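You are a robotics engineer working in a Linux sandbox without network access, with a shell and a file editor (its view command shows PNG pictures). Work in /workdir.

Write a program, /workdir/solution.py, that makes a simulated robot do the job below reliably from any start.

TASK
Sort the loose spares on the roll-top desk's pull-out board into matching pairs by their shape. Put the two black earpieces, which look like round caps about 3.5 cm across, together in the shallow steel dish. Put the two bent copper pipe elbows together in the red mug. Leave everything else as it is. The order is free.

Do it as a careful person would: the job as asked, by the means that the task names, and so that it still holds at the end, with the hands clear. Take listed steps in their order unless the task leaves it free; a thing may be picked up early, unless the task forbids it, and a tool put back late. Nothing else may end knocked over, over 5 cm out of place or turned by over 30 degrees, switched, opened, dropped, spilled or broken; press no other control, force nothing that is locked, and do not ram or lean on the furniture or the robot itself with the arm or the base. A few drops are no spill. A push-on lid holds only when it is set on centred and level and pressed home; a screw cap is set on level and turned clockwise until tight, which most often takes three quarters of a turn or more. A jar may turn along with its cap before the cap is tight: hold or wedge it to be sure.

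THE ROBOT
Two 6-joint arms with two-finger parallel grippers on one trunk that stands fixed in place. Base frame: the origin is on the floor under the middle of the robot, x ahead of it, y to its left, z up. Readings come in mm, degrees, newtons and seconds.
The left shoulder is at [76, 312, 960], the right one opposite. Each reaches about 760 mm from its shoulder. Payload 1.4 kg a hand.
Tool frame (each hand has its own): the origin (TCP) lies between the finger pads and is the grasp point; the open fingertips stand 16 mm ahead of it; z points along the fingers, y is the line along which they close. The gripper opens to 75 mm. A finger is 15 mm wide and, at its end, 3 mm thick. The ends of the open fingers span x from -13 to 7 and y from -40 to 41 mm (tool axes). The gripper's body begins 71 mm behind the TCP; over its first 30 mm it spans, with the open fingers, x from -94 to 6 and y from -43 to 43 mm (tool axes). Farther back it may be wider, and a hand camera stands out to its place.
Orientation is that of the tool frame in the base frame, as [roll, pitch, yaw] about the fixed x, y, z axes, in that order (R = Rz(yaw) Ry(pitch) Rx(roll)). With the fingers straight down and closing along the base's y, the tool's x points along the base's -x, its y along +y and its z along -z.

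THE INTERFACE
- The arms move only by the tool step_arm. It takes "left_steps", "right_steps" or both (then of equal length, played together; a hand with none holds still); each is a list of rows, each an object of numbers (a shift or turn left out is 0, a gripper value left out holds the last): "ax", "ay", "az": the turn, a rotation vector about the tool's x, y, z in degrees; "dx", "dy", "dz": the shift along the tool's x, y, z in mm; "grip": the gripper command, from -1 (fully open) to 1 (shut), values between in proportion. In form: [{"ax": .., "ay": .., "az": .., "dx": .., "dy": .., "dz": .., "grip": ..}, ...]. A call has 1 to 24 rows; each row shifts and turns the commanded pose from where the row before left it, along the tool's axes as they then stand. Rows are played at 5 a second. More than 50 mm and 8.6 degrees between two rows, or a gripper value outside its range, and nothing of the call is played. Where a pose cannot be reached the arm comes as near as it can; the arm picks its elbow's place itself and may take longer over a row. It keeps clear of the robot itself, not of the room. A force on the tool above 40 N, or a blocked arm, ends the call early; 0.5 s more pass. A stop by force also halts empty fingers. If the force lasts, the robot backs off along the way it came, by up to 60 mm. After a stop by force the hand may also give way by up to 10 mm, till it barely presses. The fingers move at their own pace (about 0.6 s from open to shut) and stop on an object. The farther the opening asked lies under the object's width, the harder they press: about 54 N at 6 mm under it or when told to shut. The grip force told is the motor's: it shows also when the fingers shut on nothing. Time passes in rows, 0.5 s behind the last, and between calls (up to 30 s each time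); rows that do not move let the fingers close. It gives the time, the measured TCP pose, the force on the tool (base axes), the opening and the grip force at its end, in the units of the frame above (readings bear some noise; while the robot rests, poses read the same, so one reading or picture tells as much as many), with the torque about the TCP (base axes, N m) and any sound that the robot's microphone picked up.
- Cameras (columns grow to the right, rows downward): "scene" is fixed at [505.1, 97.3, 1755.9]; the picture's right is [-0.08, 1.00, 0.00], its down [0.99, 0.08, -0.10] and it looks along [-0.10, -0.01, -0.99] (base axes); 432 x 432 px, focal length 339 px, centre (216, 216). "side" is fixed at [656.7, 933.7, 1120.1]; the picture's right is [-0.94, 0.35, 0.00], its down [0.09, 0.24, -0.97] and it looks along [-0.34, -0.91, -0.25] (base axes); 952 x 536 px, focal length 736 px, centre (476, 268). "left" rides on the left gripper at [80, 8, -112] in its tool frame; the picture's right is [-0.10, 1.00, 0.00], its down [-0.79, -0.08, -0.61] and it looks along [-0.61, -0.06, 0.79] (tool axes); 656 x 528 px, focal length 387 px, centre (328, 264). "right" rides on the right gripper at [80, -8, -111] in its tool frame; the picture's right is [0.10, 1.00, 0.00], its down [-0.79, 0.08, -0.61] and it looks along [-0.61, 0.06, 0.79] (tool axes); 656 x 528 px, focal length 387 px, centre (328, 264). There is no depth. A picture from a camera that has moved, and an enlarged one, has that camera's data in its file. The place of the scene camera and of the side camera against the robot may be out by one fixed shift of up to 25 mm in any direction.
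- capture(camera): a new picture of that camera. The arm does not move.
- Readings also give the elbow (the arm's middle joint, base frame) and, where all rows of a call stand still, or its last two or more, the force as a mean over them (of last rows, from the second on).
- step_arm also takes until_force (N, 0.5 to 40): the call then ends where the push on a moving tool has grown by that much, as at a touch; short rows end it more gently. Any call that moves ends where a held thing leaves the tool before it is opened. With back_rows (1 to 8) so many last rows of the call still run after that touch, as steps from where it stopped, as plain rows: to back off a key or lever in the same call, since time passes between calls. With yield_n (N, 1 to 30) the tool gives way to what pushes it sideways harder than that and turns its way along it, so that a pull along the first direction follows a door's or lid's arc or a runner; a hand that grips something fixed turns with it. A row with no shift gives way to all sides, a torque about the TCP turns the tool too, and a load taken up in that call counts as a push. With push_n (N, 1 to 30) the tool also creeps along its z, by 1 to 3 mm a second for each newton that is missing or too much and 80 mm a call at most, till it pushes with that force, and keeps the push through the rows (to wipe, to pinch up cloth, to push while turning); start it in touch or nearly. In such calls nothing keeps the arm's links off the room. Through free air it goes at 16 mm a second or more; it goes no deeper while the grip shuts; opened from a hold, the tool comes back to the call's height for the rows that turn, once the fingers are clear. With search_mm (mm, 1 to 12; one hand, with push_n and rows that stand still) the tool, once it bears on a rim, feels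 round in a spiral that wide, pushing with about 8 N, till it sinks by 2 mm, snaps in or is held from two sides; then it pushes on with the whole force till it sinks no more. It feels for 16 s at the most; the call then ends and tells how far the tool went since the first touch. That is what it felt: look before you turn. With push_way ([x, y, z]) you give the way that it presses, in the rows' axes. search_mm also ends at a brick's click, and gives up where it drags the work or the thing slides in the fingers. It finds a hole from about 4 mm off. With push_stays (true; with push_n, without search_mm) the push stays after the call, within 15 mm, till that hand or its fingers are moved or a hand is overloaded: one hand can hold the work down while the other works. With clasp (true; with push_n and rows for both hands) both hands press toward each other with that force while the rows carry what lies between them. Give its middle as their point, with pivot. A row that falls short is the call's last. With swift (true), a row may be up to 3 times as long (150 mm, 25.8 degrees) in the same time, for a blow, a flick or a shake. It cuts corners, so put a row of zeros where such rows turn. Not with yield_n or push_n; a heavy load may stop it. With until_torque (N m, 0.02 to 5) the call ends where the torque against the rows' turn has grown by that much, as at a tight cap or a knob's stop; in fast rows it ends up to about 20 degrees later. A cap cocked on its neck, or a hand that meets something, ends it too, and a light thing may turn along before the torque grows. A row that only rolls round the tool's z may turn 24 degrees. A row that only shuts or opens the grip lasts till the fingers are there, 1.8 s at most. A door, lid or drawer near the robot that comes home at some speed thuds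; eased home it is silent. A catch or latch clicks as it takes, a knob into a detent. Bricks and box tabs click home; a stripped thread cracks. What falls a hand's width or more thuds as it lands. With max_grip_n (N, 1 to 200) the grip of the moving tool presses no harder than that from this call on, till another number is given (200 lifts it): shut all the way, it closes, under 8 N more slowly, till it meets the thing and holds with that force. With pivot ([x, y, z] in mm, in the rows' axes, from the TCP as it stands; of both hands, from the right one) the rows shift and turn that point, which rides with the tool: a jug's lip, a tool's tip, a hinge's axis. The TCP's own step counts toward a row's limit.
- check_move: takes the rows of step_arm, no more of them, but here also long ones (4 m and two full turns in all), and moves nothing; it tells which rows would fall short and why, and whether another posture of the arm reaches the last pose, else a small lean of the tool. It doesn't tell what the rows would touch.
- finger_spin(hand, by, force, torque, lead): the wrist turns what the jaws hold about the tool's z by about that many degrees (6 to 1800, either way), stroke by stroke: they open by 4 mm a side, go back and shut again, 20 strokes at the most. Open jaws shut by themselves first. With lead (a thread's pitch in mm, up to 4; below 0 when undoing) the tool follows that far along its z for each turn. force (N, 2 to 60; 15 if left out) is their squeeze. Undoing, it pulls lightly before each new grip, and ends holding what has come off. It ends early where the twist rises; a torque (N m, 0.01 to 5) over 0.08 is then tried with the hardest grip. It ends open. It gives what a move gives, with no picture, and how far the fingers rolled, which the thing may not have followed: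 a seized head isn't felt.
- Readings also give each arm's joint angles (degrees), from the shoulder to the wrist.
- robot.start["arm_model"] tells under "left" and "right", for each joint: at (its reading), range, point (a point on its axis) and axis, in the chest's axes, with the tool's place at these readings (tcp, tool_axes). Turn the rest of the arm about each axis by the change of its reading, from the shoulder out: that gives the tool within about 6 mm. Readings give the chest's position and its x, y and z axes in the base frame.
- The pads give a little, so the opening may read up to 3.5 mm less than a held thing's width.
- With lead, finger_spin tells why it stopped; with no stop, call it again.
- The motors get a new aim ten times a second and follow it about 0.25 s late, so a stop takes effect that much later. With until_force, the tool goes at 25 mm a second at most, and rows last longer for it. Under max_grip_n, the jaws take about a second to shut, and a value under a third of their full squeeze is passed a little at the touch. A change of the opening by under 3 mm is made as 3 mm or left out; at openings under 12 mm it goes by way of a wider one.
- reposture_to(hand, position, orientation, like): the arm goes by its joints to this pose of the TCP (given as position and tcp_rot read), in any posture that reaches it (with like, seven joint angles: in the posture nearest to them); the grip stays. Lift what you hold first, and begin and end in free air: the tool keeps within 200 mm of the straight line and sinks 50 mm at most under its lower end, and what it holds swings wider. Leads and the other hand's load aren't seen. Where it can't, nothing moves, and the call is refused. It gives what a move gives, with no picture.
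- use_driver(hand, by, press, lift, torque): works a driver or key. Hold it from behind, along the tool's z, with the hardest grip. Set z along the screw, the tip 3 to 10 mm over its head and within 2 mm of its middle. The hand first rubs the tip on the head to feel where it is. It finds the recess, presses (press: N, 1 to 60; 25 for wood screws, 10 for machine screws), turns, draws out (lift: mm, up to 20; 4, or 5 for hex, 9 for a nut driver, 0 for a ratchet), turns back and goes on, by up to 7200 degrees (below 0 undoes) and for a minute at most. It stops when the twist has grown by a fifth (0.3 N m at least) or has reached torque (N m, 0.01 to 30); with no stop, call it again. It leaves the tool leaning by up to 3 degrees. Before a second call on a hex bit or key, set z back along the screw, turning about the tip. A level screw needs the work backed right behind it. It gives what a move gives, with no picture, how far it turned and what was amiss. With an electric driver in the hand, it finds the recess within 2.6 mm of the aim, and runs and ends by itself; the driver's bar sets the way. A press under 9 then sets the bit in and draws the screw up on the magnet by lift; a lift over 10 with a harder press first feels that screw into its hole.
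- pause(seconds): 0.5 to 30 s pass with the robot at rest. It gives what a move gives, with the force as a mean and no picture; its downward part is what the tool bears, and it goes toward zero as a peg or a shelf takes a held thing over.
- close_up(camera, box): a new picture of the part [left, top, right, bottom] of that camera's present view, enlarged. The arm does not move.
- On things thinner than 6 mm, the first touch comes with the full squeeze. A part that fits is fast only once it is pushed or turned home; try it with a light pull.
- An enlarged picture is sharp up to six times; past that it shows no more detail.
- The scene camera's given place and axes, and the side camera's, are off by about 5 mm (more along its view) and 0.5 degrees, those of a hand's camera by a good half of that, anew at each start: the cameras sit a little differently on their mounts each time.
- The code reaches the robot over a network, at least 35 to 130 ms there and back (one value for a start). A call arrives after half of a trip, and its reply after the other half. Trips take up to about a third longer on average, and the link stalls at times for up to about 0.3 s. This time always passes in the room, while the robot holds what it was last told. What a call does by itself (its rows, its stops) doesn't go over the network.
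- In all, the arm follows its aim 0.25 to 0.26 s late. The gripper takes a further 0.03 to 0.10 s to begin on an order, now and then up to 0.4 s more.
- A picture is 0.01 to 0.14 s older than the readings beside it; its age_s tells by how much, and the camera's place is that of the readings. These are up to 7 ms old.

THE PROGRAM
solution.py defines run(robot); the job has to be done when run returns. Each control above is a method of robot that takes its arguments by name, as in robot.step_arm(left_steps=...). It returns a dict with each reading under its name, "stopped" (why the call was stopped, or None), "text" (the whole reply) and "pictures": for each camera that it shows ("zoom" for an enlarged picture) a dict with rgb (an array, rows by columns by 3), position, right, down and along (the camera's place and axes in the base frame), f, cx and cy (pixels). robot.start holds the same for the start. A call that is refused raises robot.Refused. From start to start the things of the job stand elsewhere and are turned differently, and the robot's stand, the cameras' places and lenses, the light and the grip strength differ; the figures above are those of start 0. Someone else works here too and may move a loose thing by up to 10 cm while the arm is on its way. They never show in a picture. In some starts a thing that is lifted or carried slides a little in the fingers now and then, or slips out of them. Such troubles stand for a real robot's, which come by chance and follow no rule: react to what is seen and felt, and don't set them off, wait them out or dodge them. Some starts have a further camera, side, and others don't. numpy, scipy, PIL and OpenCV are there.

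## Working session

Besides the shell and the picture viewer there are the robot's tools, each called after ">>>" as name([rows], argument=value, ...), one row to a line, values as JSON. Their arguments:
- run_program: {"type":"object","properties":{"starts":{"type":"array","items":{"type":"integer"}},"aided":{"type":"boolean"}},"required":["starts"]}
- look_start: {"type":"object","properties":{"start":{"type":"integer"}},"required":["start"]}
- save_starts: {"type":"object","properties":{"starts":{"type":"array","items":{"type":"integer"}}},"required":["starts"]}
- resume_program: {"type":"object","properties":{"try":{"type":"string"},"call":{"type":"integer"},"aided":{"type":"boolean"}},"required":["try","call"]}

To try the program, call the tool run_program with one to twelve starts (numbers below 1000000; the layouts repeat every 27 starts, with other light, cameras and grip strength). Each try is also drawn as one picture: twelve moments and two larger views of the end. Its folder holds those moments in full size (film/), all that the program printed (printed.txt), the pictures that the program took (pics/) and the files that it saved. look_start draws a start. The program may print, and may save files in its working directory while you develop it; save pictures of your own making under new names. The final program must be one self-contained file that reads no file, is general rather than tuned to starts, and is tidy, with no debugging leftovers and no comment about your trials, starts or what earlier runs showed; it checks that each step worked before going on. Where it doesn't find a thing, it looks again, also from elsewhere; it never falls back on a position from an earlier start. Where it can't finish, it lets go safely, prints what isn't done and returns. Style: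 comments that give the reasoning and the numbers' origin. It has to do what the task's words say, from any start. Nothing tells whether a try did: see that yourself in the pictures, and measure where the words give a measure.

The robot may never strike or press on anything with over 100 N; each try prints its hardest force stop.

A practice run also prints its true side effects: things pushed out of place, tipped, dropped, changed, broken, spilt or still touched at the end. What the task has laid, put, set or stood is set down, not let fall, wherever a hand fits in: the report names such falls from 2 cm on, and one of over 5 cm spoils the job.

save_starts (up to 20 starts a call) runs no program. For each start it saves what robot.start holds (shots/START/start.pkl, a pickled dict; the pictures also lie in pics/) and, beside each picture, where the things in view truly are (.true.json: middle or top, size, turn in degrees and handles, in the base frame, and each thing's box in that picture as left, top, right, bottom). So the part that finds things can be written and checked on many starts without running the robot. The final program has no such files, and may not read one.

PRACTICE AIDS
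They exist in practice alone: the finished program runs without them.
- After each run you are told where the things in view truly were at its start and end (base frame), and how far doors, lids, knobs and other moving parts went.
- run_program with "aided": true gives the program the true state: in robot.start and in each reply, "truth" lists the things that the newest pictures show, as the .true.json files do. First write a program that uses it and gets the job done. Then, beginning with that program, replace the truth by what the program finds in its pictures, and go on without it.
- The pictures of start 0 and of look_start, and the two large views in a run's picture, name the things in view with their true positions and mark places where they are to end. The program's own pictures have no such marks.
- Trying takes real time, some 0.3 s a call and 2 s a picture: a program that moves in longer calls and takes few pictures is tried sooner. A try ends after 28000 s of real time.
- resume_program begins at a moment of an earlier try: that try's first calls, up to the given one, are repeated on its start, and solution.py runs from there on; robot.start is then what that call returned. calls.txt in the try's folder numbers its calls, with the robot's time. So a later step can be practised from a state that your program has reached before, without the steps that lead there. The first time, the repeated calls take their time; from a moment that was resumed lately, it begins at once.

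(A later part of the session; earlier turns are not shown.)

```bash
cd /workdir && cat src/g_chart.py src/i_control.py
```

```text
# ---------------------------------------------------------------- where the hand really is

def textures(images, weight, sigma):
    """The images' detail of about sigma pixels, at even contrast, from the weighted pixels alone."""
    weight = weight[..., None]

    def smooth(values, width):
        return blur(values * weight, width) / (blur(weight, width)[..., None] + 1e-3)

    images = images - (images * weight).sum((0, 1)) / (weight.sum() + 1e-3)
    detail = smooth(images, sigma) - smooth(images, 3 * sigma)
    # Detail under about 1 % is the camera's grain and is not raised.
    return detail / np.sqrt(smooth(detail ** 2, 4 * sigma) + 0.012 ** 2)


class Chart:
    """The bare board as the scene camera shows it, to lay hand pictures over."""

    # From coarse to fine: the grid's step and the size of the detail, in mm.
    LEVELS = ((5.0, 5.0), (2.5, 2.6), (1.2, 1.2))

    def __init__(self, board, top, bodies):
        self.board, self.bodies, self.levels = board, bodies, []
        top = hiding(top, *bodies)
        for step, size in self.LEVELS:
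            points = board.point(plane_grid(np.array([128, board.width / 2, 0]), 152, 252, step))
            red, = top.sample(points, top.red)
            points[..., 2] += MAT_THICKNESS * ramp(blur(red, 2 / step) - board.mat_red, 0.3, 0.15)
            colours, free = top.sample(points, blur(np.dstack([top.red, top.grey]), step / 1.5), top.free)
            # The floor beside the board counts only at the coarsest level, where the edges matter most.
            within = (board.inside(points) > (-20 if step > 3 else 3)) & (board.local(points)[..., 0] < DESK_EDGE - 6)
            self.levels.append((points, colours, shrunk(free > 0.99, 3 / step) & within))

    def finder(self, view):
        """A finder for a hand picture, with colour cast and brightness taken from the bare board.

        Its slanting view holds more chance likenesses than that from above.
        """
        points, colours, valid = self.levels[1]
        own, free = view.sample(points, np.dstack([view.red, view.grey]), hiding(view, *self.bodies).free)
        red, grey = np.median((own - colours)[valid & (free > 0.99)], 0)
        return Finder(self.board, view, self.board.mat_red + red, self.board.mat_grey + grey, caution=0.08)

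    def refine(self, view, pivot, level, x, information, rounds):
        """Gauss-Newton steps on the camera's shift and turn x. Returns the score, x and its weight."""
        step, size = self.LEVELS[level]
        points, colours, valid = self.levels[level]
        image = blur(np.dstack([view.red, view.grey]), 0.5 * step)
        change = np.zeros(6)
        for i in range(rounds):
            moved = view.moved(pivot, x)
            if i % 4 == 0:
                sight = points - moved.pos
                sharp = norm(sight) ** 2 / view.f / np.abs(sight[..., 2]) < 2 * size
                free, = moved.sample(points, hiding(moved, *self.bodies).free)
                used = shrunk(free > 0.99, 2) & sharp & valid
                if used.sum() * step ** 2 < 2000:
                    return -1.0, x, 0 * information
                rows, columns = (slice(k.min(), k.max() + 1) for k in np.nonzero(used))
                used, near = used[rows, columns], points[rows, columns]
            own, free = moved.sample(near, image, view.free)
            weight = (used * free).astype(np.float32)
            both = textures(np.dstack([own, colours[rows, columns]]), weight, size / step)
            own, charted = both[..., :2], both[..., 2:]
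            slope = np.stack(np.gradient(own + charted, 2 * step, axis=(0, 1)), -1)[used] @ self.board.R[:, :2].T
            # A move of the camera slides what a pixel shows along its line of sight back onto the board.
            sight = (near[used] - moved.pos)[:, None]
            slope[..., 2] = -(slope * sight).sum(-1) / sight[..., 2]
            J = np.concatenate([slope, np.radians(np.cross(near[used][:, None] - pivot - x[:3], slope))], -1).reshape(-1, 6)
            # Patches that don't match (glare, shadows, things that were moved) count less.
            unlike = blur((own - charted) ** 2 * weight[..., None], 4 * size / step) / (blur(weight, 4 * size / step)[..., None] + 1e-3)
            trust = (weight[..., None] / (0.3 + unlike) ** 2)[used].reshape(-1, 1) * (step / size) ** 2 / 100
            H = J.T @ (J * trust)
            # Grain makes the slopes seem steeper and the steps too short; momentum makes up for it.
            pull = np.linalg.solve(H + information, (J * trust).T @ (own - charted)[used].ravel() - information @ x)
            change = 1.3 * pull + 0.7 * change * (pull @ H @ change > 0)
            x = x + change
            if i > 2 and norm(change * (1, 1, 1, 4, 4, 4)) < 0.08 * step:
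                break
        score = ((own * charted).sum(-1) * weight).sum() / (weight.sum() + 3000 / step ** 2)
        return float(score), x, H

    def register(self, view, pivot, covariance):
        """The camera's shift and turn about the pivot that lay its picture best over the chart."""
        information = np.linalg.inv(covariance)
        spread = np.linalg.cholesky(covariance)
        count = 31 if np.trace(covariance[:3, :3]) > 6 ** 2 else 3
        guesses = [np.zeros(6)] + list(np.random.default_rng(0).normal(size=(count, 6)) @ spread.T)
        for level, rounds, kept in ((0, 16, 4), (1, 24, 2), (2, 24, 1)):
            fits = sorted((self.refine(view, pivot, level, x, information, rounds) for x in guesses),
                          key=lambda fit: 0.005 * fit[1] @ information @ fit[1] - fit[0])
            guesses = []
            for _, x, _ in fits:
                if len(guesses) < kept and all(norm((x - other) * (1, 1, 1, 3, 3, 3)) > 3 for other in guesses):
                    guesses.append(x)
        return fits[0]


# ---------------------------------------------------------------- moving an arm

EMPTY = 10.0  # fingers that shut further hold nothing: the thinnest thing reads 17 mm


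class Fingers(Thing):
    """The outline of the fingers' ends as the hand camera sees it; p and R are the tool's."""

    # For the finger on the +y side with its pad at y = 0: a point, and the way out of the finger.
    EDGE = np.array([(6.9, y, z, 0.3, 0.9, 0.3) for y, z in ((11.1, -23.2), (8.8, -17.3), (6.6, -11.4), (5.5, -5.4),
                                                             (4.5, 0.5), (3.5, 6.5), (2.6, 11.5))]
                    + [(5.7, 1.2, 15.3, 0.75, 0, 0.65)]
                    + [(*point, 0, -1, 0) for point in ((1.8, 0.3, 16.6), (-4.2, 0.1, 15.6), (-9.2, 0.1, 11.6),
                                                        (-15.2, 0.4, 6.6), (-23.2, 0.8, -1.4), (-33.2, 1.6, -11.4))])

    def __init__(self, p, R, opening):
        self.p, self.R, self.opening = p, R, opening

    def outline(self, eye, p, R):
        one = self.EDGE + (0, self.opening / 2, 0, 0, 0, 0)
        both = np.concatenate([one, one * (1, -1, 1, 1, -1, 1)])
        return placed(both[:, :3], p, R), placed(both[:, 3:], 0 * p, R)

    @staticmethod
    def contrast(red, grey, on_glaze):
        return np.abs(red) / 0.2 + np.abs(grey) / 0.5

    def shift_in(self, view):
        """How far the picture shows the fingers from where they should be, in the tool frame."""
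        def score(x, gap):
            return self.match(view, self.p + x @ self.R.T, self.R[None], gap)[0] - 0.001 * norm(x) ** 2

        coarse = combinations(*[np.arange(-8, 8.1, 1.6)] * 3)
        return climb(lambda x: score(x, 0.7), coarse[np.argmax(score(coarse, 1.5))], (0.8, 0.8, 0.8), 3)


class Arm:
    """One arm, moved in true poses: those that the hand has in the scene camera's frame.

    The true pose is that of the readings with an offset on each joint, shifted as a whole.
    A Kalman filter learns these errors from the hand pictures. Its state, with the spread
    at the start: shift, joint offsets, play of the base joint, turn of the hand camera.
    """

    SPREAD = np.array([14, 14, 14, 0.6, 0.8, 0.8, 2.5, 2, 2.5, 0.06, 0.4, 0.4, 0.4])
    DRIFT = np.array([0.8, 0.8, 0.8, 0.04, 0.05, 0.05, 0.1, 0.1, 0.1, 0, 0, 0, 0])  # from one picture to the next
    PLAY = 0.15
    # Degrees by which each joint stops short of its command, and how much that varies, as measured.
    FRICTION = np.array([0.2, 0.65, 0.35, 0.3, 0.3, 0.3])
    SCATTER = np.array([0.06, 0.15, 0.25, 0.25, 0.12, 0.15])
    WEIGHTS = np.array([1, 1, 1, 0.6, 0.6, 0.6])  # a degree moves the far end of a held thing by 0.6 mm

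    def __init__(self, robot, hand):
        self.robot, self.hand, self.shape = robot, hand, HandShape(hand, 5.0)
        self.errors, self.covariance = self.PLAY * np.eye(13)[9], np.diag(self.SPREAD ** 2)
        self.q, self.play = None, 0.0
        self.read(robot.start)
        self.command, self.command_known = self.q, True
        p, R = forward(hand, self.q)
        camera = View(robot.start["pictures"][hand])
        self.camera_p, self.camera_R = (camera.pos - p) @ R, R.T @ camera.R
        self.finger_shifts = []
        self.located = self.registered = False  # any picture, and the last one, fitted the chart
        self.load = None                        # what it holds, with the pose in the tool frame

    def read(self, reply):
        R = Rotation.from_euler("xyz", reply[self.hand + "_tcp_rot"], degrees=True).as_matrix()
        q = inverse(self.hand, np.array(reply[self.hand + "_position"]), R)
        if np.isnan(q).any():
            q = np.delete(reply[self.hand + "_joint angles"], 2)
        if self.q is not None:
            self.play = np.clip(self.play + (q[0] - self.q[0]) / self.PLAY, -1, 1)
        self.q, self.opening = q, reply[self.hand + "_width"]

    def offsets(self):
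        return self.errors[3:9] - self.errors[9] * self.play * np.eye(6)[0]

    def pose(self, q=None):
        p, R = forward(self.hand, (self.q if q is None else q) + self.offsets())
        return p + self.errors[:3], R

    def joints(self, p, R):
        return inverse(self.hand, p - self.errors[:3], R) - self.offsets()

    def jacobian(self, q):
        """The tool's shift and turn for a degree of each joint."""
        p, R = forward(self.hand, q[..., None, :] + 0.01 * np.eye(7, 6, -1))
        change = R[..., 1:, :, :] @ np.swapaxes(R[..., :1, :, :], -1, -2)
        spin = np.degrees(change[..., (2, 0, 1), (1, 2, 0)])
        return np.swapaxes(np.concatenate([p[..., 1:, :] - p[..., :1, :], spin], -1), -1, -2) / 0.01

    # -------- looking

    def look(self, chart):
        """Takes a hand picture, corrects the errors by it, and returns it with its true pose."""
        view = View(self.robot.capture(camera=self.hand)["pictures"][self.hand])
        p, R = self.pose()
        view.pos, view.R = p + R @ self.camera_p, R @ self.camera_R
        if not self.load and len(self.finger_shifts) < 4:
            # The camera sits some millimetres off its given place; the fingers in its picture tell by how much.
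            shift, score = Fingers(p, R, self.opening).shift_in(view)
            if score > 0.7:
                self.finger_shifts.append(shift)
        self.place_camera(view)
        view = hiding(view, *[placed(hull, p, R) for hull in hand_hulls(self.opening)])
        if self.load:
            self.follow_load(view)
            view = hiding(view, placed(self.load.surface(), p, R))
        room_only = copy.copy(view)
        room_only.free = shrunk(view.free > 0.5, 20 if self.load else 8).astype(np.float32)

        J = self.jacobian(self.q + self.offsets())
        A = np.column_stack([np.eye(6, 3), J, -self.play * J[:, 0], np.vstack([0 * R, R])])
        self.covariance += np.diag(self.DRIFT ** 2)
        expected = A @ self.covariance @ A.T + np.diag([0.4, 0.4, 0.4, 0.15, 0.15, 0.15]) ** 2
        score, x, weight = chart.register(room_only, p, expected)
        self.registered = score > (0.28 if self.located else 0.45)
        if self.registered:
            gain = self.covariance @ A.T
            self.errors += gain @ np.linalg.solve(expected, x)
            self.covariance -= gain @ weight @ np.linalg.solve(expected @ weight + np.eye(6), gain.T)
            self.covariance = (self.covariance + self.covariance.T) / 2  # against rounding errors
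            self.located = True
            self.place_camera(view)
        return view

    def place_camera(self, view):
        p, R = self.pose()
        R = R @ turn(self.errors[10:])
        shift = np.median(self.finger_shifts, 0) if self.finger_shifts else 0
        view.pos, view.R = p + R @ (self.camera_p - shift), R @ self.camera_R

    def follow_load(self, view):
        """Between the pads a thing can slide along them and turn about the closing line."""
        own, (p, R) = copy.copy(view), self.pose()
        own.pos, own.R = (view.pos - p) @ R, R.T @ view.R
        found = self.load.settled(own, np.array([(4, 0, 0), (0, 0, 4.0)]), np.array([0, 15, 0]), np.array([0, 0, 8]))
        unmoved = self.load.match(own, self.load.p[None], self.load.R[None], 1.5)[0][0]
        note("load", self.opening, unmoved, found.score, found.middle - self.load.middle, turn_of(found.R @ self.load.R.T)[1])
        if found.score > max(found.sure_score, unmoved + 0.15):  # a reddish room behind it gives chance fits
            self.load = found

    # -------- moving

    def call(self, control, **arguments):
        try:
            reply = getattr(self.robot, control)(**arguments)
            self.read(reply)
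            trouble = reply["stopped"]
        except self.robot.Refused as refusal:
            trouble = f"the robot refused: {refusal}"
        if trouble:
            self.command, self.command_known = self.q, False
        if self.load and self.opening < EMPTY:
            trouble, self.load = f"the {self.load.name} slipped out", None
        if trouble:
            raise Interrupted(trouble)

    def step(self, rows, **options):
        for first in range(0, len(rows), 24):
            self.call("step_arm", **{self.hand + "_steps": rows[first:first + 24]}, **options)

    def send(self, commands, pace):
        """Commands these joint angles in turn, easing in and out, by pace mm and 7 degrees a row at most."""
        commands = np.vstack([self.command, np.clip(commands, JOINT_LOW - (0, 0, 3, 0, 0, 0), JOINT_HIGH)])
        p, R = forward(self.hand, commands)
        spin = norm(turn_of(R[1:] @ np.swapaxes(R[:-1], 1, 2)))
        progress = np.cumsum([0, *np.maximum(norm(np.diff(p, axis=0)) / pace, spin / 7) + 1e-6])
        count = int(progress[-1] + min(progress[-1], 2)) + 1
        speed = np.minimum(np.minimum(np.arange(count) + 1, count - np.arange(count)), 3)
        marks = np.cumsum([0, *speed]) / speed.sum() * progress[-1]
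        p, R = forward(self.hand, np.column_stack([np.interp(marks, progress, angles) for angles in commands.T]))
        back = np.swapaxes(R[:-1], 1, 2)
        steps = np.column_stack([apply(back, np.diff(p, axis=0)), turn_of(back @ R[1:])])
        self.command = commands[-1]
        self.step([dict(zip(("dx", "dy", "dz", "ax", "ay", "az"), step)) for step in steps.tolist()])

    def slack(self):
        """How far each joint's command leads it.

        The arm comes to rest about a millimetre from where friction alone would leave it. When
        it is stretched that makes degrees in the joints, so this part is filtered out.
        """
        J = self.jacobian(self.q)
        spread = J * self.FRICTION ** 2
        noise = np.diag([0.8, 0.8, 0.8, 0.08, 0.08, 0.08]) ** 2
        return spread.T @ np.linalg.solve(spread @ J.T + noise, J @ (self.command - self.q))

    def follow(self, path, pace):
        """Moves through the joint angles of the path, each joint led by as much as its friction."""
        lead, leads = self.slack(), []
        for step in np.diff(np.vstack([self.q, path]), axis=0):
            lead = np.clip(lead + 6 * step, -self.FRICTION, self.FRICTION)
            leads.append(lead)
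        self.send(path + leads, pace)

    def error(self, p, R):
        """The shift and turn that would bring the hand to the pose."""
        own_p, own_R = self.pose()
        return np.concatenate([p - own_p, turn_of(R @ own_R.T)])

    def nudge(self, p, R, weights):
        """A small correction, by those joints that do more good than their stick and slip does harm."""
        J, error, slack = weights @ self.jacobian(self.q), weights @ self.error(p, R), self.slack()
        used = combinations(*[(0, 1)] * 6)
        columns = J.T * used[..., None]
        steps = np.linalg.solve(columns @ np.swapaxes(columns, 1, 2) + 0.3 * np.eye(6), columns @ error[:, None])[..., 0]
        scatter = used * self.SCATTER * norm(J.T) * np.where(steps * slack < 0, 1.5, 1)
        step = steps[np.argmin(norm(steps @ J.T - error) ** 2 + norm(scatter) ** 2)]
        # The upper bound keeps the hand from leaning on what blocks it by more than a few newtons.
        lead = np.sign(step) * np.clip(np.sign(step) * slack, 0.8 * self.FRICTION, self.FRICTION + 0.6)
        self.send(self.command + np.where(step != 0, step + lead - slack, 0), 20)

    def straight(self, p, R, pace=10):
        """Goes to the pose in a straight line, as far as it is in reach."""
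        own_p, own_R = self.pose()
        t = np.linspace(0, 1, 7)[1:, None]
        path = self.joints(own_p + (p - own_p) * t, turn(turn_of(R @ own_R.T) * t) @ own_R)
        path = path[joint_margin(path) > -5]
        if len(path) and norm(p - own_p) > 8:
            self.follow(path, pace)

    def settle(self, p, R, on_the_way=False):
        """Goes to the pose, nudges until it is within 2.5 mm, and tells how much is left."""
        self.straight(p, R, pace=7)
        weights = np.diag(self.WEIGHTS)
        if on_the_way:
            # The shoulder's friction leaves up to 12 mm in height, which the way down makes good.
            sagging = unit(weights @ self.jacobian(self.q)[:, 1])
            weights = (np.eye(6) - 0.75 * np.outer(sagging, sagging)) @ weights
        for _ in range(5):
            if norm(weights @ self.error(p, R)) > 2.5:
                self.nudge(p, R, weights)
        return float(norm(weights @ self.error(p, R)))

    def rise(self, by):
        """Up, and a little toward the shoulder so that it stays within reach."""
        p, R = self.pose()
        self.straight(p + by * (UP + 0.25 * unit(arm_base(self.hand) - p)), R)

    def travel(self, scene, p, R):
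        self.follow(plan_way(scene, self, self.joints(p, R)), 16 if self.load else 30)

    def park(self, scene):
        """Beside the trunk, where the hand is clear of the desk and out of the scene camera's way."""
        position = np.array([230, 330 * SIDE[self.hand], 1020.0])
        q = inverse(self.hand, position, FINGERS_DOWN)
        if np.abs(q - self.q).max() > 4:
            self.travel(scene, *self.pose(q))
        if not self.command_known:
            # Rows are steps from the commanded pose, which a stop has moved; this sets it anew.
            self.command, self.command_known = q, True
            self.call("reposture_to", hand=self.hand, position=position.tolist(), orientation=[180, 0, 180],
                      like=np.insert(q, 2, 0).tolist())

    def open_to(self, opening):
        self.step([{"grip": float(1 - 2 * min(opening, FULL_OPENING) / FULL_OPENING)}])

    def shut(self, force):
        self.step([{"grip": 1.0}] * 2, max_grip_n=force)
```

```bash
cd /workdir && cat src/d_board.py src/e_things.py
```

```text
# ---------------------------------------------------------------- the board

DESK_HEIGHT_GUESS = 740  # a usual desk height; it only aims the first close-ups
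GRID_PITCH = 10.0        # the cutting mat's centimetre grid
MAT_THICKNESS = 3.0
DESK_EDGE = 276.0        # from the board's front edge to the desk top that overhangs it, as measured


def find_mat(robot):
    """The mat's rough middle: a green patch of about A4 size with red wood around it."""
    view = View(robot.capture(camera="scene")["pictures"]["scene"])
    points = plane_grid(np.array([575, 0, DESK_HEIGHT_GUESS]), 400, 600, 5)
    red, free = view.sample(points, view.red, view.free)
    red = np.where(free > 0.99, red, np.median(view.red))
    contrast = cv2.blur(red, (90, 62)) - cv2.blur(red, (58, 40))
    if contrast.max() < 0.11:  # half of what the mat gives
        raise Interrupted("the scene camera does not show the mat")
    return points.reshape(-1, 3)[np.argmax(contrast)]


def look_from_above(robot, mat):
    """Six close-ups, which cover the board however the camera is turned, joined to one picture."""
    whole = View(robot.capture(camera="scene")["pictures"]["scene"])
    tiles = [close_up(robot, whole, mat + (dx, dy, 0), 122) for dx in (-105, 65) for dy in (-185, -10, 165)]
    return joined([whole] + tiles, mat + (-20, -10, 0))


class Board:
    """Height, place and edges of the board. Its own frame starts at the front right corner."""

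    def __init__(self, top, mat):
        points = plane_grid(mat, 100, 145, 0.5)
        red, grey = top.sample(points, top.red, top.grey)
        self.mat_red = float(np.percentile(red, 25))
        green = shrunk(red < self.mat_red + 0.08, 4)
        self.mat_grey = float(np.median(grey[green]))
        # The camera's height is known only to 3 cm; the grid's apparent pitch gives it to 1 mm.
        lines = np.clip(grey - blur(grey, 4), -0.1, 0.3) * green
        spectrum = np.abs(np.fft.rfft2(lines - lines[green].mean() * green, (2048, 2048)))
        fx, fy = np.meshgrid(np.fft.fftfreq(2048, 0.5), np.fft.rfftfreq(2048, 0.5), indexing="ij")
        frequency = np.hypot(fx, fy) * GRID_PITCH / 3  # the third harmonic is the more exact
        power = spectrum ** 2 * (np.abs(frequency - 1) < 0.08)
        power *= power > 0.2 * power.max()
        scale = (power * frequency).sum() / power.sum()
        self.mat = top.pos + (mat - top.pos) * scale
        self.mat_z = self.mat[2]
        self.z = self.mat_z - MAT_THICKNESS

        points = plane_grid(self.mat - (0, 0, MAT_THICKNESS), 215, 300, 1.0)
        red, free = top.sample(points, top.red, top.free)
        rise_x, rise_y = np.gradient(blur(np.minimum(red, self.mat_red + 0.5), 1.5))
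        seen = shrunk(free > 0.99, 6)
        rise_x, rise_y = rise_x * seen, rise_y * seen
        # An edge is where the red rises from floor to wood along most of a line outside the mat.
        front = [points[np.argmax(np.median(rise_x[:105, c - 70:c + 70], 1)), c] for c in (190, 400)]
        self.R = rot(2, np.degrees(np.arctan2(front[0][0] - front[1][0], front[1][1] - front[0][1])))
        right = points[170, np.argmax(np.median(rise_y[60:280, :145], 0))]
        left = points[170, 455 + np.argmin(np.median(rise_y[60:280, 455:], 0))]
        self.corner = right + self.R[:, 0] * ((front[0] - right) @ self.R[:, 0])
        self.width = float((left - right) @ self.R[:, 1])
        self.wood_red = float(np.median(red[int(front[0][0] - points[0, 0, 0]) + 10:, 150:450][:40]))

    def local(self, points):
        return (points - self.corner) @ self.R

    def point(self, local):
        return np.asarray(local, float) @ self.R.T + self.corner

    def inside(self, points):
        """How far the points lie inside the edges of the board's open part."""
        x, y, _ = np.moveaxis(self.local(points), -1, 0)
        return np.minimum(np.minimum(x, DESK_EDGE - x), np.minimum(y, self.width - y))

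    def surface_height(self, point, dish):
        if dish and dish.off_axis(point) < dish.sighted_radius:
            return dish.floor
        return self.mat_z if np.all(np.abs(self.local(point) - self.local(self.mat))[:2] < (100, 145)) else self.z


# ---------------------------------------------------------------- the things
# All sizes were measured in enlarged pictures. A thing's pose is p and R; p is its middle
# (an elbow's: the point where the axes of its legs meet; a container's: the rim's middle).

GLAZE_RED = 1.0  # nothing but the mug is this red


class Thing:
    """A shape whose outline can be fitted to a picture.

    In its true place the outline scores 0.7 to 1. It has to score least_score to count as
    still there, and sure_score, more than chance gives anywhere, to count as newly found.
    The leeway is how far a hand picture is expected to show it off.
    """

    leeway = (1.5, 1.5, 1.0)

    def __init__(self, p, yaw=0.0, score=0.0):
        self.p, self.R, self.score = np.array(p, float), rot(2, yaw), score

    @property
    def yaw(self):
        return float(np.degrees(np.arctan2(self.R[1, 0], self.R[0, 0])))

    @property
    def middle(self):
        return self.p

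    def surface(self):
        return placed(self.points, self.p, self.R)

    def bodies(self):
        """Convex parts that cover it."""
        return [self.surface()]

    def overlaps(self, other):
        """Things can't lie 6 mm deep in each other: such a pair is two fits to one thing."""
        return other.distance(self.surface()).min() < -6 or norm(self.middle - other.middle) < 15

    def match(self, view, p, R, gap):
        """How well the picture shows the outline at these poses (up to 1), and the part in sight."""
        edge, outward = self.outline(view.pos, p, R)
        inside = view.sample(edge - gap * outward, view.red, view.grey, view.free)
        outside = view.sample(edge + gap * outward, view.red, view.grey, view.free)
        counted = norm(outward) > 0
        weight = inside[2] * outside[2] * counted / np.maximum(counted.sum(-1, keepdims=True), 1)
        evidence = np.tanh(self.contrast(inside[0] - outside[0], inside[1] - outside[1], outside[0] > GLAZE_RED))
        seen = weight.sum(1)
        return (evidence * weight).sum(1) / np.maximum(seen, 0.4), seen

    def fitted(self, view, reach, yaw_reach):
        """A copy at the best place within reach mm and yaw_reach degrees, at the same height."""
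        def score(x, gap):
            return self.match(view, self.p + x * (1, 1, 0), rot(2, x[:, 2]) @ self.R, gap)[0]

        shifts = np.arange(-reach, reach + 0.1, 3.0)
        coarse = combinations(shifts, shifts, np.arange(-yaw_reach, yaw_reach + 0.1, 15))
        x = coarse[np.argmax(score(coarse, 3.0))]
        x, _ = climb(lambda x: score(x, 2.5), x, (2, 2, 8 * bool(yaw_reach)), 2)
        x, best = climb(lambda x: score(x, 1.3), x, (1, 1, 4 * bool(yaw_reach)), 3)
        found = copy.copy(self)
        found.p, found.R, found.score = self.p + x * (1, 1, 0), rot(2, x[2]) @ self.R, best
        return found

    def settled(self, view, shifts, axis, pivot):
        """A copy that has slid along the shifts (rows of mm) and turned about the axis to fit the picture.

        Small moves are preferred: one picture tells little about a move along the line of sight.
        """
        def poses(x):
            R = turn(x[:, -1:] * axis)
            return pivot + x[:, :-1] @ shifts + R @ (self.p - pivot), R @ self.R

        def score(x, gap):
            return self.match(view, *poses(x), gap)[0] - 0.02 * norm(x) ** 2

        coarse = combinations(*[np.arange(-3, 3.1, 0.75)] * (len(shifts) + 1))
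        x, best = climb(lambda x: score(x, 1.5), coarse[np.argmax(score(coarse, 2.5))], [0.4] * coarse.shape[1], 3)
        found = copy.copy(self)
        (found.p,), (found.R,) = poses(x[None])
        found.score = best
        return found


class Elbow(Thing):
    """An 18 mm pipe. Its legs run along x and y and end 31 mm from where their axes meet."""

    name = "copper elbow"
    radius, leg, bend = 9.0, 31.0, 11.0
    half_height, span = radius, 33.0
    # Ways to hold it: point, direction of closing, width, cost. Across either leg, or along it,
    # from its flat end to the back of the bend, which leaves less room for error.
    holds = np.array([(22, 0, 0, 90, 18, 0), (0, 22, 0, 0, 18, 0), (11, 4, 0, 0, 40, 3), (4, 11, 0, 90, 40, 3)])
    grip_force = 35.0
    least_score, sure_score = 0.48, 0.6
    tolerated_tilt = 10.0  # of the closing line; the lower finger then still gets under the pipe's middle
    _angles = np.radians([0, 22.5, 45, 67.5, 90])
    axis = np.array([(x, 0, 0) for x in (31, 27, 23, 19, 15)]
                    + list(np.column_stack([11 - 11 * np.sin(_angles), 11 - 11 * np.cos(_angles), 0 * _angles]))
                    + [(0, y, 0) for y in (15, 19, 23, 27, 31)], float)
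    along = unit(np.gradient(axis, axis=0))
    _round = ring(radius, radius, 0, 8)
    points = (axis[::2, None] + _round[:, :1] * np.cross(along, UP)[::2, None] + _round[:, 1:2] * UP).reshape(-1, 3)

    @property
    def middle(self):
        return self.p + self.R @ (8, 8, 0)

    def outline(self, eye, p, R):
        axis, along = placed(self.axis, p, R), placed(self.along, 0 * p, R)
        sight = unit(axis - eye)
        side = unit(np.cross(along, sight))
        edge, outward = [axis[:, 1:-1] + s * self.radius * side[:, 1:-1] for s in (1, -1)], []
        outward += [side[:, 1:-1], -side[:, 1:-1]]
        for end, sign in ((0, -1), (-1, 1)):
            # Of an end's circle, the half that bulges out in the picture belongs to the outline.
            tip = sign * along[:, end]
            out = unit(tip - sight[:, end] * (tip * sight[:, end]).sum(-1, keepdims=True))
            bulge = np.cross(tip, side[:, end])
            bulge = bulge * np.sign((bulge * out).sum(-1, keepdims=True))
            across = np.array([-0.7, -0.35, 0, 0.35, 0.7])[:, None]
            edge.append(axis[:, end, None] + self.radius * (across * side[:, end, None]
                                                            + np.sqrt(1 - across ** 2) * bulge[:, None]))
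            outward.append(np.repeat(out[:, None], len(across), 1))
        edge, outward = np.concatenate(edge, 1), np.concatenate(outward, 1)
        # In a low view one leg stands before the other; edges with pipe just outside them don't count.
        rays, inner = unit(edge + 2 * outward - eye), axis[:, 2:-2] - eye
        passing = (norm(inner)[:, None] ** 2 - (rays @ np.swapaxes(inner, 1, 2)) ** 2).min(-1)
        return edge, outward * (passing > self.radius ** 2)[..., None]

    @staticmethod
    def contrast(red, grey, on_glaze):
        """Copper is redder than all around it but the mug's glaze."""
        return np.where(on_glaze, -red, red) / 0.2

    def distance(self, points):
        x, y, z = np.moveaxis((points - self.p) @ self.R, -1, 0)
        far, near = np.maximum(x, y), np.minimum(x, y)
        in_bend = np.hypot(x - self.bend, y - self.bend) - self.bend
        radial = np.hypot(np.where(far < self.bend, in_bend, near), z) - self.radius
        return box_distance(radial, far - self.leg)


class Earpiece(Thing):
    """An oval barrel, 35 by 45 mm and 25 mm high, narrow along x, with a 13 mm button on top."""

    name = "earpiece"
    half_height, span = 12.5, 23.0
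    # An oval held at its ends tends to twist out, so that way costs more.
    holds = np.array([(0, 0, -2, 0, 35, 0), (0, 0, -2, 90, 45, 4)])
    grip_force = 20.0  # plenty for its weight, and gentle on plastic
    tolerated_tilt = 16.0
    least_score, sure_score = 0.52, 0.6
    # Width (as a share of the widest) against height.
    profile = ((0.72, -12.5), (0.92, -8.0), (1.0, -2.5), (0.9, 4.0), (0.72, 9.5), (0.35, 12.5))
    points = np.concatenate([ring(17.5 * width, 22.5 * width, z, 16) for width, z in profile])

    def outline(self, eye, p, R):
        sight = unit(p - eye)
        side = unit(np.cross(sight, (1.0, 0.3, 0.2)))
        circle = ring(1, 1, 0, 28)
        outward = circle[:, :1] * side[:, None] + circle[:, 1:2] * np.cross(sight, side)[:, None]
        # The outline passes through the farthest point of the body in each direction.
        n = outward @ R
        width, height = np.array(self.profile).T
        oval = np.hypot(17.5 * n[..., 0], 22.5 * n[..., 1]) + 1e-6
        level = np.argmax(oval[..., None] * width + n[..., 2:] * height, -1)
        farthest = np.stack([17.5 ** 2 * n[..., 0] * width[level] / oval,
                             22.5 ** 2 * n[..., 1] * width[level] / oval, height[level]], -1)
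        # From above the button is lighter than the body, so its edge counts with the sides swapped.
        button = ring(1, 1, 0, 12)
        inward = placed(-button, 0 * p, R) * ((sight * R[..., 2]).sum(-1) < -0.8)[:, None, None]
        return (np.concatenate([placed(farthest, p, R), placed(6.5 * button + self.half_height * UP, p, R)], 1),
                np.concatenate([outward, inward], 1))

    @staticmethod
    def contrast(red, grey, on_glaze):
        return np.abs(red) / 0.12 - grey / 0.4

    def distance(self, points):
        x, y, z = np.moveaxis((points - self.p) @ self.R, -1, 0)
        width, height = np.array(self.profile).T
        level = np.hypot(x / 17.5, y / 22.5) + 1e-6
        radial = np.hypot(x, y) * (1 - np.interp(z, height, width) / level)
        return box_distance(radial, np.abs(z) - self.half_height)


class Container(Thing):
    """Round, open at the top, and found by its rim."""

    least_score, sure_score, leeway = 0.6, 0.72, (3.0, 3.0, 3.0)

    def outline(self, eye, p, R):
        outward = ring(1, 1, 0, 60)
        return p[:, None] + self.sighted_radius * outward, outward

    def off_axis(self, points):
        return norm((points - self.p)[..., :2])


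class Dish(Container):
    name = "steel dish"
    height, span, sighted_radius = 42.0, 77.0, 75.0
    points = np.concatenate([ring(76, 76, 0), ring(68, 68, -height)])

    @property
    def floor(self):
        return self.p[2] - 28.5

    @staticmethod
    def contrast(red, grey, on_glaze):
        return np.abs(red) / 0.12 + np.abs(grey) / 0.6

    def distance(self, points):
        """To the wall, which flares from 64 mm radius at the foot to 74 mm at the rim."""
        z = points[..., 2] - self.p[2]
        radius = np.interp(z, (-self.height, 0), (64, 74))
        return box_distance(np.abs(self.off_axis(points) - radius) - 2.5, z)


class Mug(Container):
    """Its x axis points along the handle. The edge sighted is that of the white inside."""

    name = "red mug"
    height, span, sighted_radius, inner_radius = 96.0, 81.0, 37.7, 34.5
    points = np.concatenate([ring(41, 41, 0), ring(43, 43, -height)])
    handle = combinations((38, 80), (-9, 9), (-8, -80))
    loop = np.array([(x, y, z) for x, z in ((47, -18), (54, -17), (61, -19), (67, -24), (71, -32), (72, -42), (69, -53),
                                            (63, -63), (55, -71), (47, -76)) for y in (-4, 0, 4)])

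    @property
    def floor(self):
        return self.p[2] - self.height + 9

    def bodies(self):
        return [self.surface(), placed(self.handle, self.p, self.R)]

    def outline(self, eye, p, R):
        """Edges with the red glaze on their outer side: the lip where it faces the eye, and the two flanks."""
        edge, outward = super().outline(eye, p, R)
        facing = ((outward + UP) * unit(eye - edge)).sum(-1, keepdims=True) > 0.45
        edges, ways = [edge], [(outward - 0.8 * UP) * facing]
        towards = (eye - p) * (1, 1, 0)
        cosine = np.minimum(41 / norm(towards), 1)[:, None]
        for side in (1, -1):
            flank = cosine * unit(towards) + side * np.sqrt(1 - cosine ** 2) * np.cross(UP, unit(towards))
            edges.append((p + 41 * flank)[:, None] - np.arange(6, 31, 6)[:, None] * UP)
            ways.append(np.repeat((-flank * (cosine < 0.6))[:, None], 5, 1))
        return np.concatenate(edges, 1), np.concatenate(ways, 1)

    @staticmethod
    def contrast(red, grey, on_glaze):
        return -red / 0.3

    def distance(self, points):
        x, y, z = np.moveaxis((points - self.p) @ self.R, -1, 0)
        # The mug may stand 4 degrees aslant on the mat's edge, so the wall thickens downward.
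        wall = box_distance(np.abs(np.hypot(x, y) - 37.5) - 2.5 + 0.04 * np.minimum(z, 0), z - 1)
        return np.minimum(wall, box_distance(np.abs(x - 59) - 21, np.abs(y) - 9, z + 8))


class Clutter(Thing):
    """A thing that has to stay: the box around its patch, as high as the highest of the tools."""

    height = 18.0

    def __init__(self, patch):
        centre, size, yaw = cv2.minAreaRect(patch[:, :2].astype(np.float32))
        super().__init__((*centre, patch[0, 2]), yaw)
        self.half = np.array([*size, self.height]) / 2 + 1
        self.points, self.span = combinations(*[(-1, 1)] * 3) * self.half, norm(self.half)

    def distance(self, points):
        return box_distance(*np.moveaxis(np.abs((points - self.p) @ self.R) - self.half, -1, 0))


def box_distance(*sides):
    """Signed distance to the region where all the given signed distances are negative."""
    outside = np.sqrt(sum(np.maximum(side, 0) ** 2 for side in sides))
    deepest = sides[0]
    for side in sides[1:]:
        deepest = np.maximum(deepest, side)
    return outside + np.minimum(deepest, 0)


def peaks(score, points, lowest, apart, count):
    """The points of the highest scores above lowest, at least apart mm from each other."""
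    score, found = score.copy(), []
    while len(found) < count and score.max() > lowest:
        found.append(points.reshape(-1, 3)[np.argmax(score)])
        score[norm(points - found[-1]) < apart] = lowest
    return found


def mean_in(image, outer, inner=0):
    """The image's mean over a disc or ring around each pixel."""
    kernel = disc(outer).astype(np.float32)
    if inner:
        kernel -= np.pad(disc(inner), int(outer) - int(inner))
    return cv2.filter2D(image.astype(np.float32), -1, kernel / kernel.sum(), borderType=cv2.BORDER_CONSTANT)


def surest(things):
    return max((thing for thing in things if thing.score > thing.sure_score), key=lambda thing: thing.score, default=None)


def hiding(view, *bodies):
    """A copy of the view in which the pixels that these convex bodies cover don't count."""
    view = copy.copy(view)
    view.free = view.free.copy()
    for body in bodies:
        fill_hull(view.free, view.project(body), 0)
    return view


class Finder:
    """Finds the things anywhere on the board, in a picture of any camera whose pose is right.

    Colour gives a few candidates, and the fit of the outline decides. mat_red and mat_grey
    are the mat's levels in this picture, against which the colours are judged. A spare
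    has to score higher than usual by the caution.
    """

    STEP = 2.0

    def __init__(self, board, view, mat_red, mat_grey, caution=0.0):
        self.board, self.view, self.mat_red, self.mat_grey, self.caution = board, view, mat_red, mat_grey, caution

    def layer(self, view, height):
        """The picture laid out on a level plane over the board."""
        points = self.board.point(plane_grid(np.array([150, self.board.width / 2, height]), 190, 270, self.STEP))
        red, yellow, grey, free = view.sample(points, view.red, view.yellow, view.grey, view.free)
        return points, red - self.mat_red, yellow, grey - self.mat_grey, free > 0.99

    def dish(self):
        points, red, _, _, free = self.layer(self.view, MAT_THICKNESS + Dish.height)
        steel = free * ramp(red, 0.02, 0.08) * ramp(red, 0.42, 0.32)
        score = mean_in(steel, 35) - mean_in(steel, 46, 40)
        return surest([Dish(p).fitted(self.view, 18, 0) for p in peaks(score, points, 0.15, 30, 3)])

    def mug(self):
        points, red, _, _, free = self.layer(self.view, Mug.height)
        glaze = free * ramp(red, 0.55, 0.85)
        # A red ring around a white one; the middle is left out, as it may show copper.
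        score = mean_in(glaze, 22, 19) * mean_in(free * ramp(red, 0.42, 0.32), 18, 15) ** 2
        mug = surest([Mug(p).fitted(self.view, 9, 0) for p in peaks(score, points, 0.02, 14, 8)])
        if mug:
            # The handle is where its loop shows the most glaze beside the mug's own body, or
            # else where the body would hide it.
            view, yaws = hiding(self.view, placed(mug.points * (1.1, 1.1, 1), mug.p, mug.R)), np.arange(0, 360, 4)
            glaze, = view.sample(placed(mug.loop, mug.p[None], rot(2, yaws)), np.where(view.free > 0, view.glaze(), np.float32(0.25)))
            mug.R = rot(2, yaws[np.argmax(glaze.sum(1))])
        return mug

    def elbows(self, dish, mug):
        view = hiding(self.view, *mug.bodies())
        points, red, _, _, free = self.layer(view, Elbow.radius)
        on_board = self.board.inside(points) > -10
        around = cv2.medianBlur((255 * ramp(red, 0, 1)).astype(np.uint8), 31) / 255
        copper = (free & on_board & (red > 0.45)) * ramp(red - around, 0.08, 0.25)
        found = []
        for seed in peaks(mean_in(copper, 9), points, 0.12, 25, 6):
            z = self.board.surface_height(seed, dish) + Elbow.radius
            fits = [Elbow((*(seed - rot(2, yaw) @ (8, 8, 0))[:2], z), yaw).fitted(view, 12, 15)
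                    for yaw in range(0, 360, 45)]
            found.append(max(fits, key=lambda elbow: elbow.score))
        glaze, = view.sample(points, view.glaze())
        return self.believed(found, view, points, free * ramp(red, 0.3, 0.5) * (1 - glaze), dish)

    def earpieces(self, dish, mug):
        view = hiding(self.view, mug.surface())
        points, red, _, grey, free = self.layer(view, Earpiece.half_height + MAT_THICKNESS)
        on_board = self.board.inside(points) > -5
        black = (free & on_board) * ramp(red, 0.02, 0.08) * ramp(red, 0.45, 0.35) * ramp(grey, 0.15, -0.15)
        found = []
        for seed in peaks(mean_in(black, 8), points, 0.4, 22, 6):
            z = self.board.surface_height(seed, dish) + Earpiece.half_height
            found.append(Earpiece((*seed[:2], z)).fitted(view, 15, 90))
        return self.believed(found, view, points, black, dish)

    def believed(self, spares, view, points, colour, dish):
        """The fitted spares that are more than a chance likeness, the surest first.

        A scrap of outline is easily matched, so a fit counts in full only if most of the
        spare is in sight and its outline is filled with the right colour.
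        """
        for spare in spares:
            filled = colour[spare.distance(points * (1, 1, 0) + spare.p[2] * UP) < -3]
            seen = spare.match(view, spare.p[None], spare.R[None], 3)[1][0]
            spare.score *= min(filled.sum() / max(0.7 * filled.size, 1), 1) * min(seen / 0.8, 1)
            if isinstance(spare, Earpiece) and dish.off_axis(spare.p) < dish.sighted_radius:
                spare.score += 0.16  # black on steel differs in brightness only, and scores that much less
        # The dark inside of the dish's wall can pass for an earpiece.
        sure = [spare for spare in spares if spare.score > spare.sure_score + self.caution and dish.distance(spare.p) > 6]
        return sorted(sure, key=lambda spare: -spare.score)

    def copper_in(self, mug):
        """Where copper shows through the mug's mouth, on a millimetre grid."""
        points = plane_grid(mug.p, 40, 40, 1.0)
        red, free = self.view.sample(points, self.view.red, self.view.free)
        return (red - self.mat_red > 0.5) & (free > 0.99) & (mug.off_axis(points) < mug.inner_radius - 2)

    def clutter(self, known):
        """Whatever else lies there: patches over a centimetre wide that are neither mat nor wood."""
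        view = hiding(self.view, *[body for thing in known for body in thing.bodies()])
        points, red, _, grey, free = self.layer(view, Clutter.height / 2)
        wood = self.board.wood_red - self.board.mat_red
        other = (red > 0.07) & (red < wood - 0.13) & shrunk(free, 1) & (self.board.inside(points) > 1)
        count, labels, stats, _ = cv2.connectedComponentsWithStats(grown(shrunk(other, 2), 2).astype(np.uint8))
        return [Clutter(points[labels == i]) for i in range(1, count) if stats[i, cv2.CC_STAT_AREA] > 50]
```

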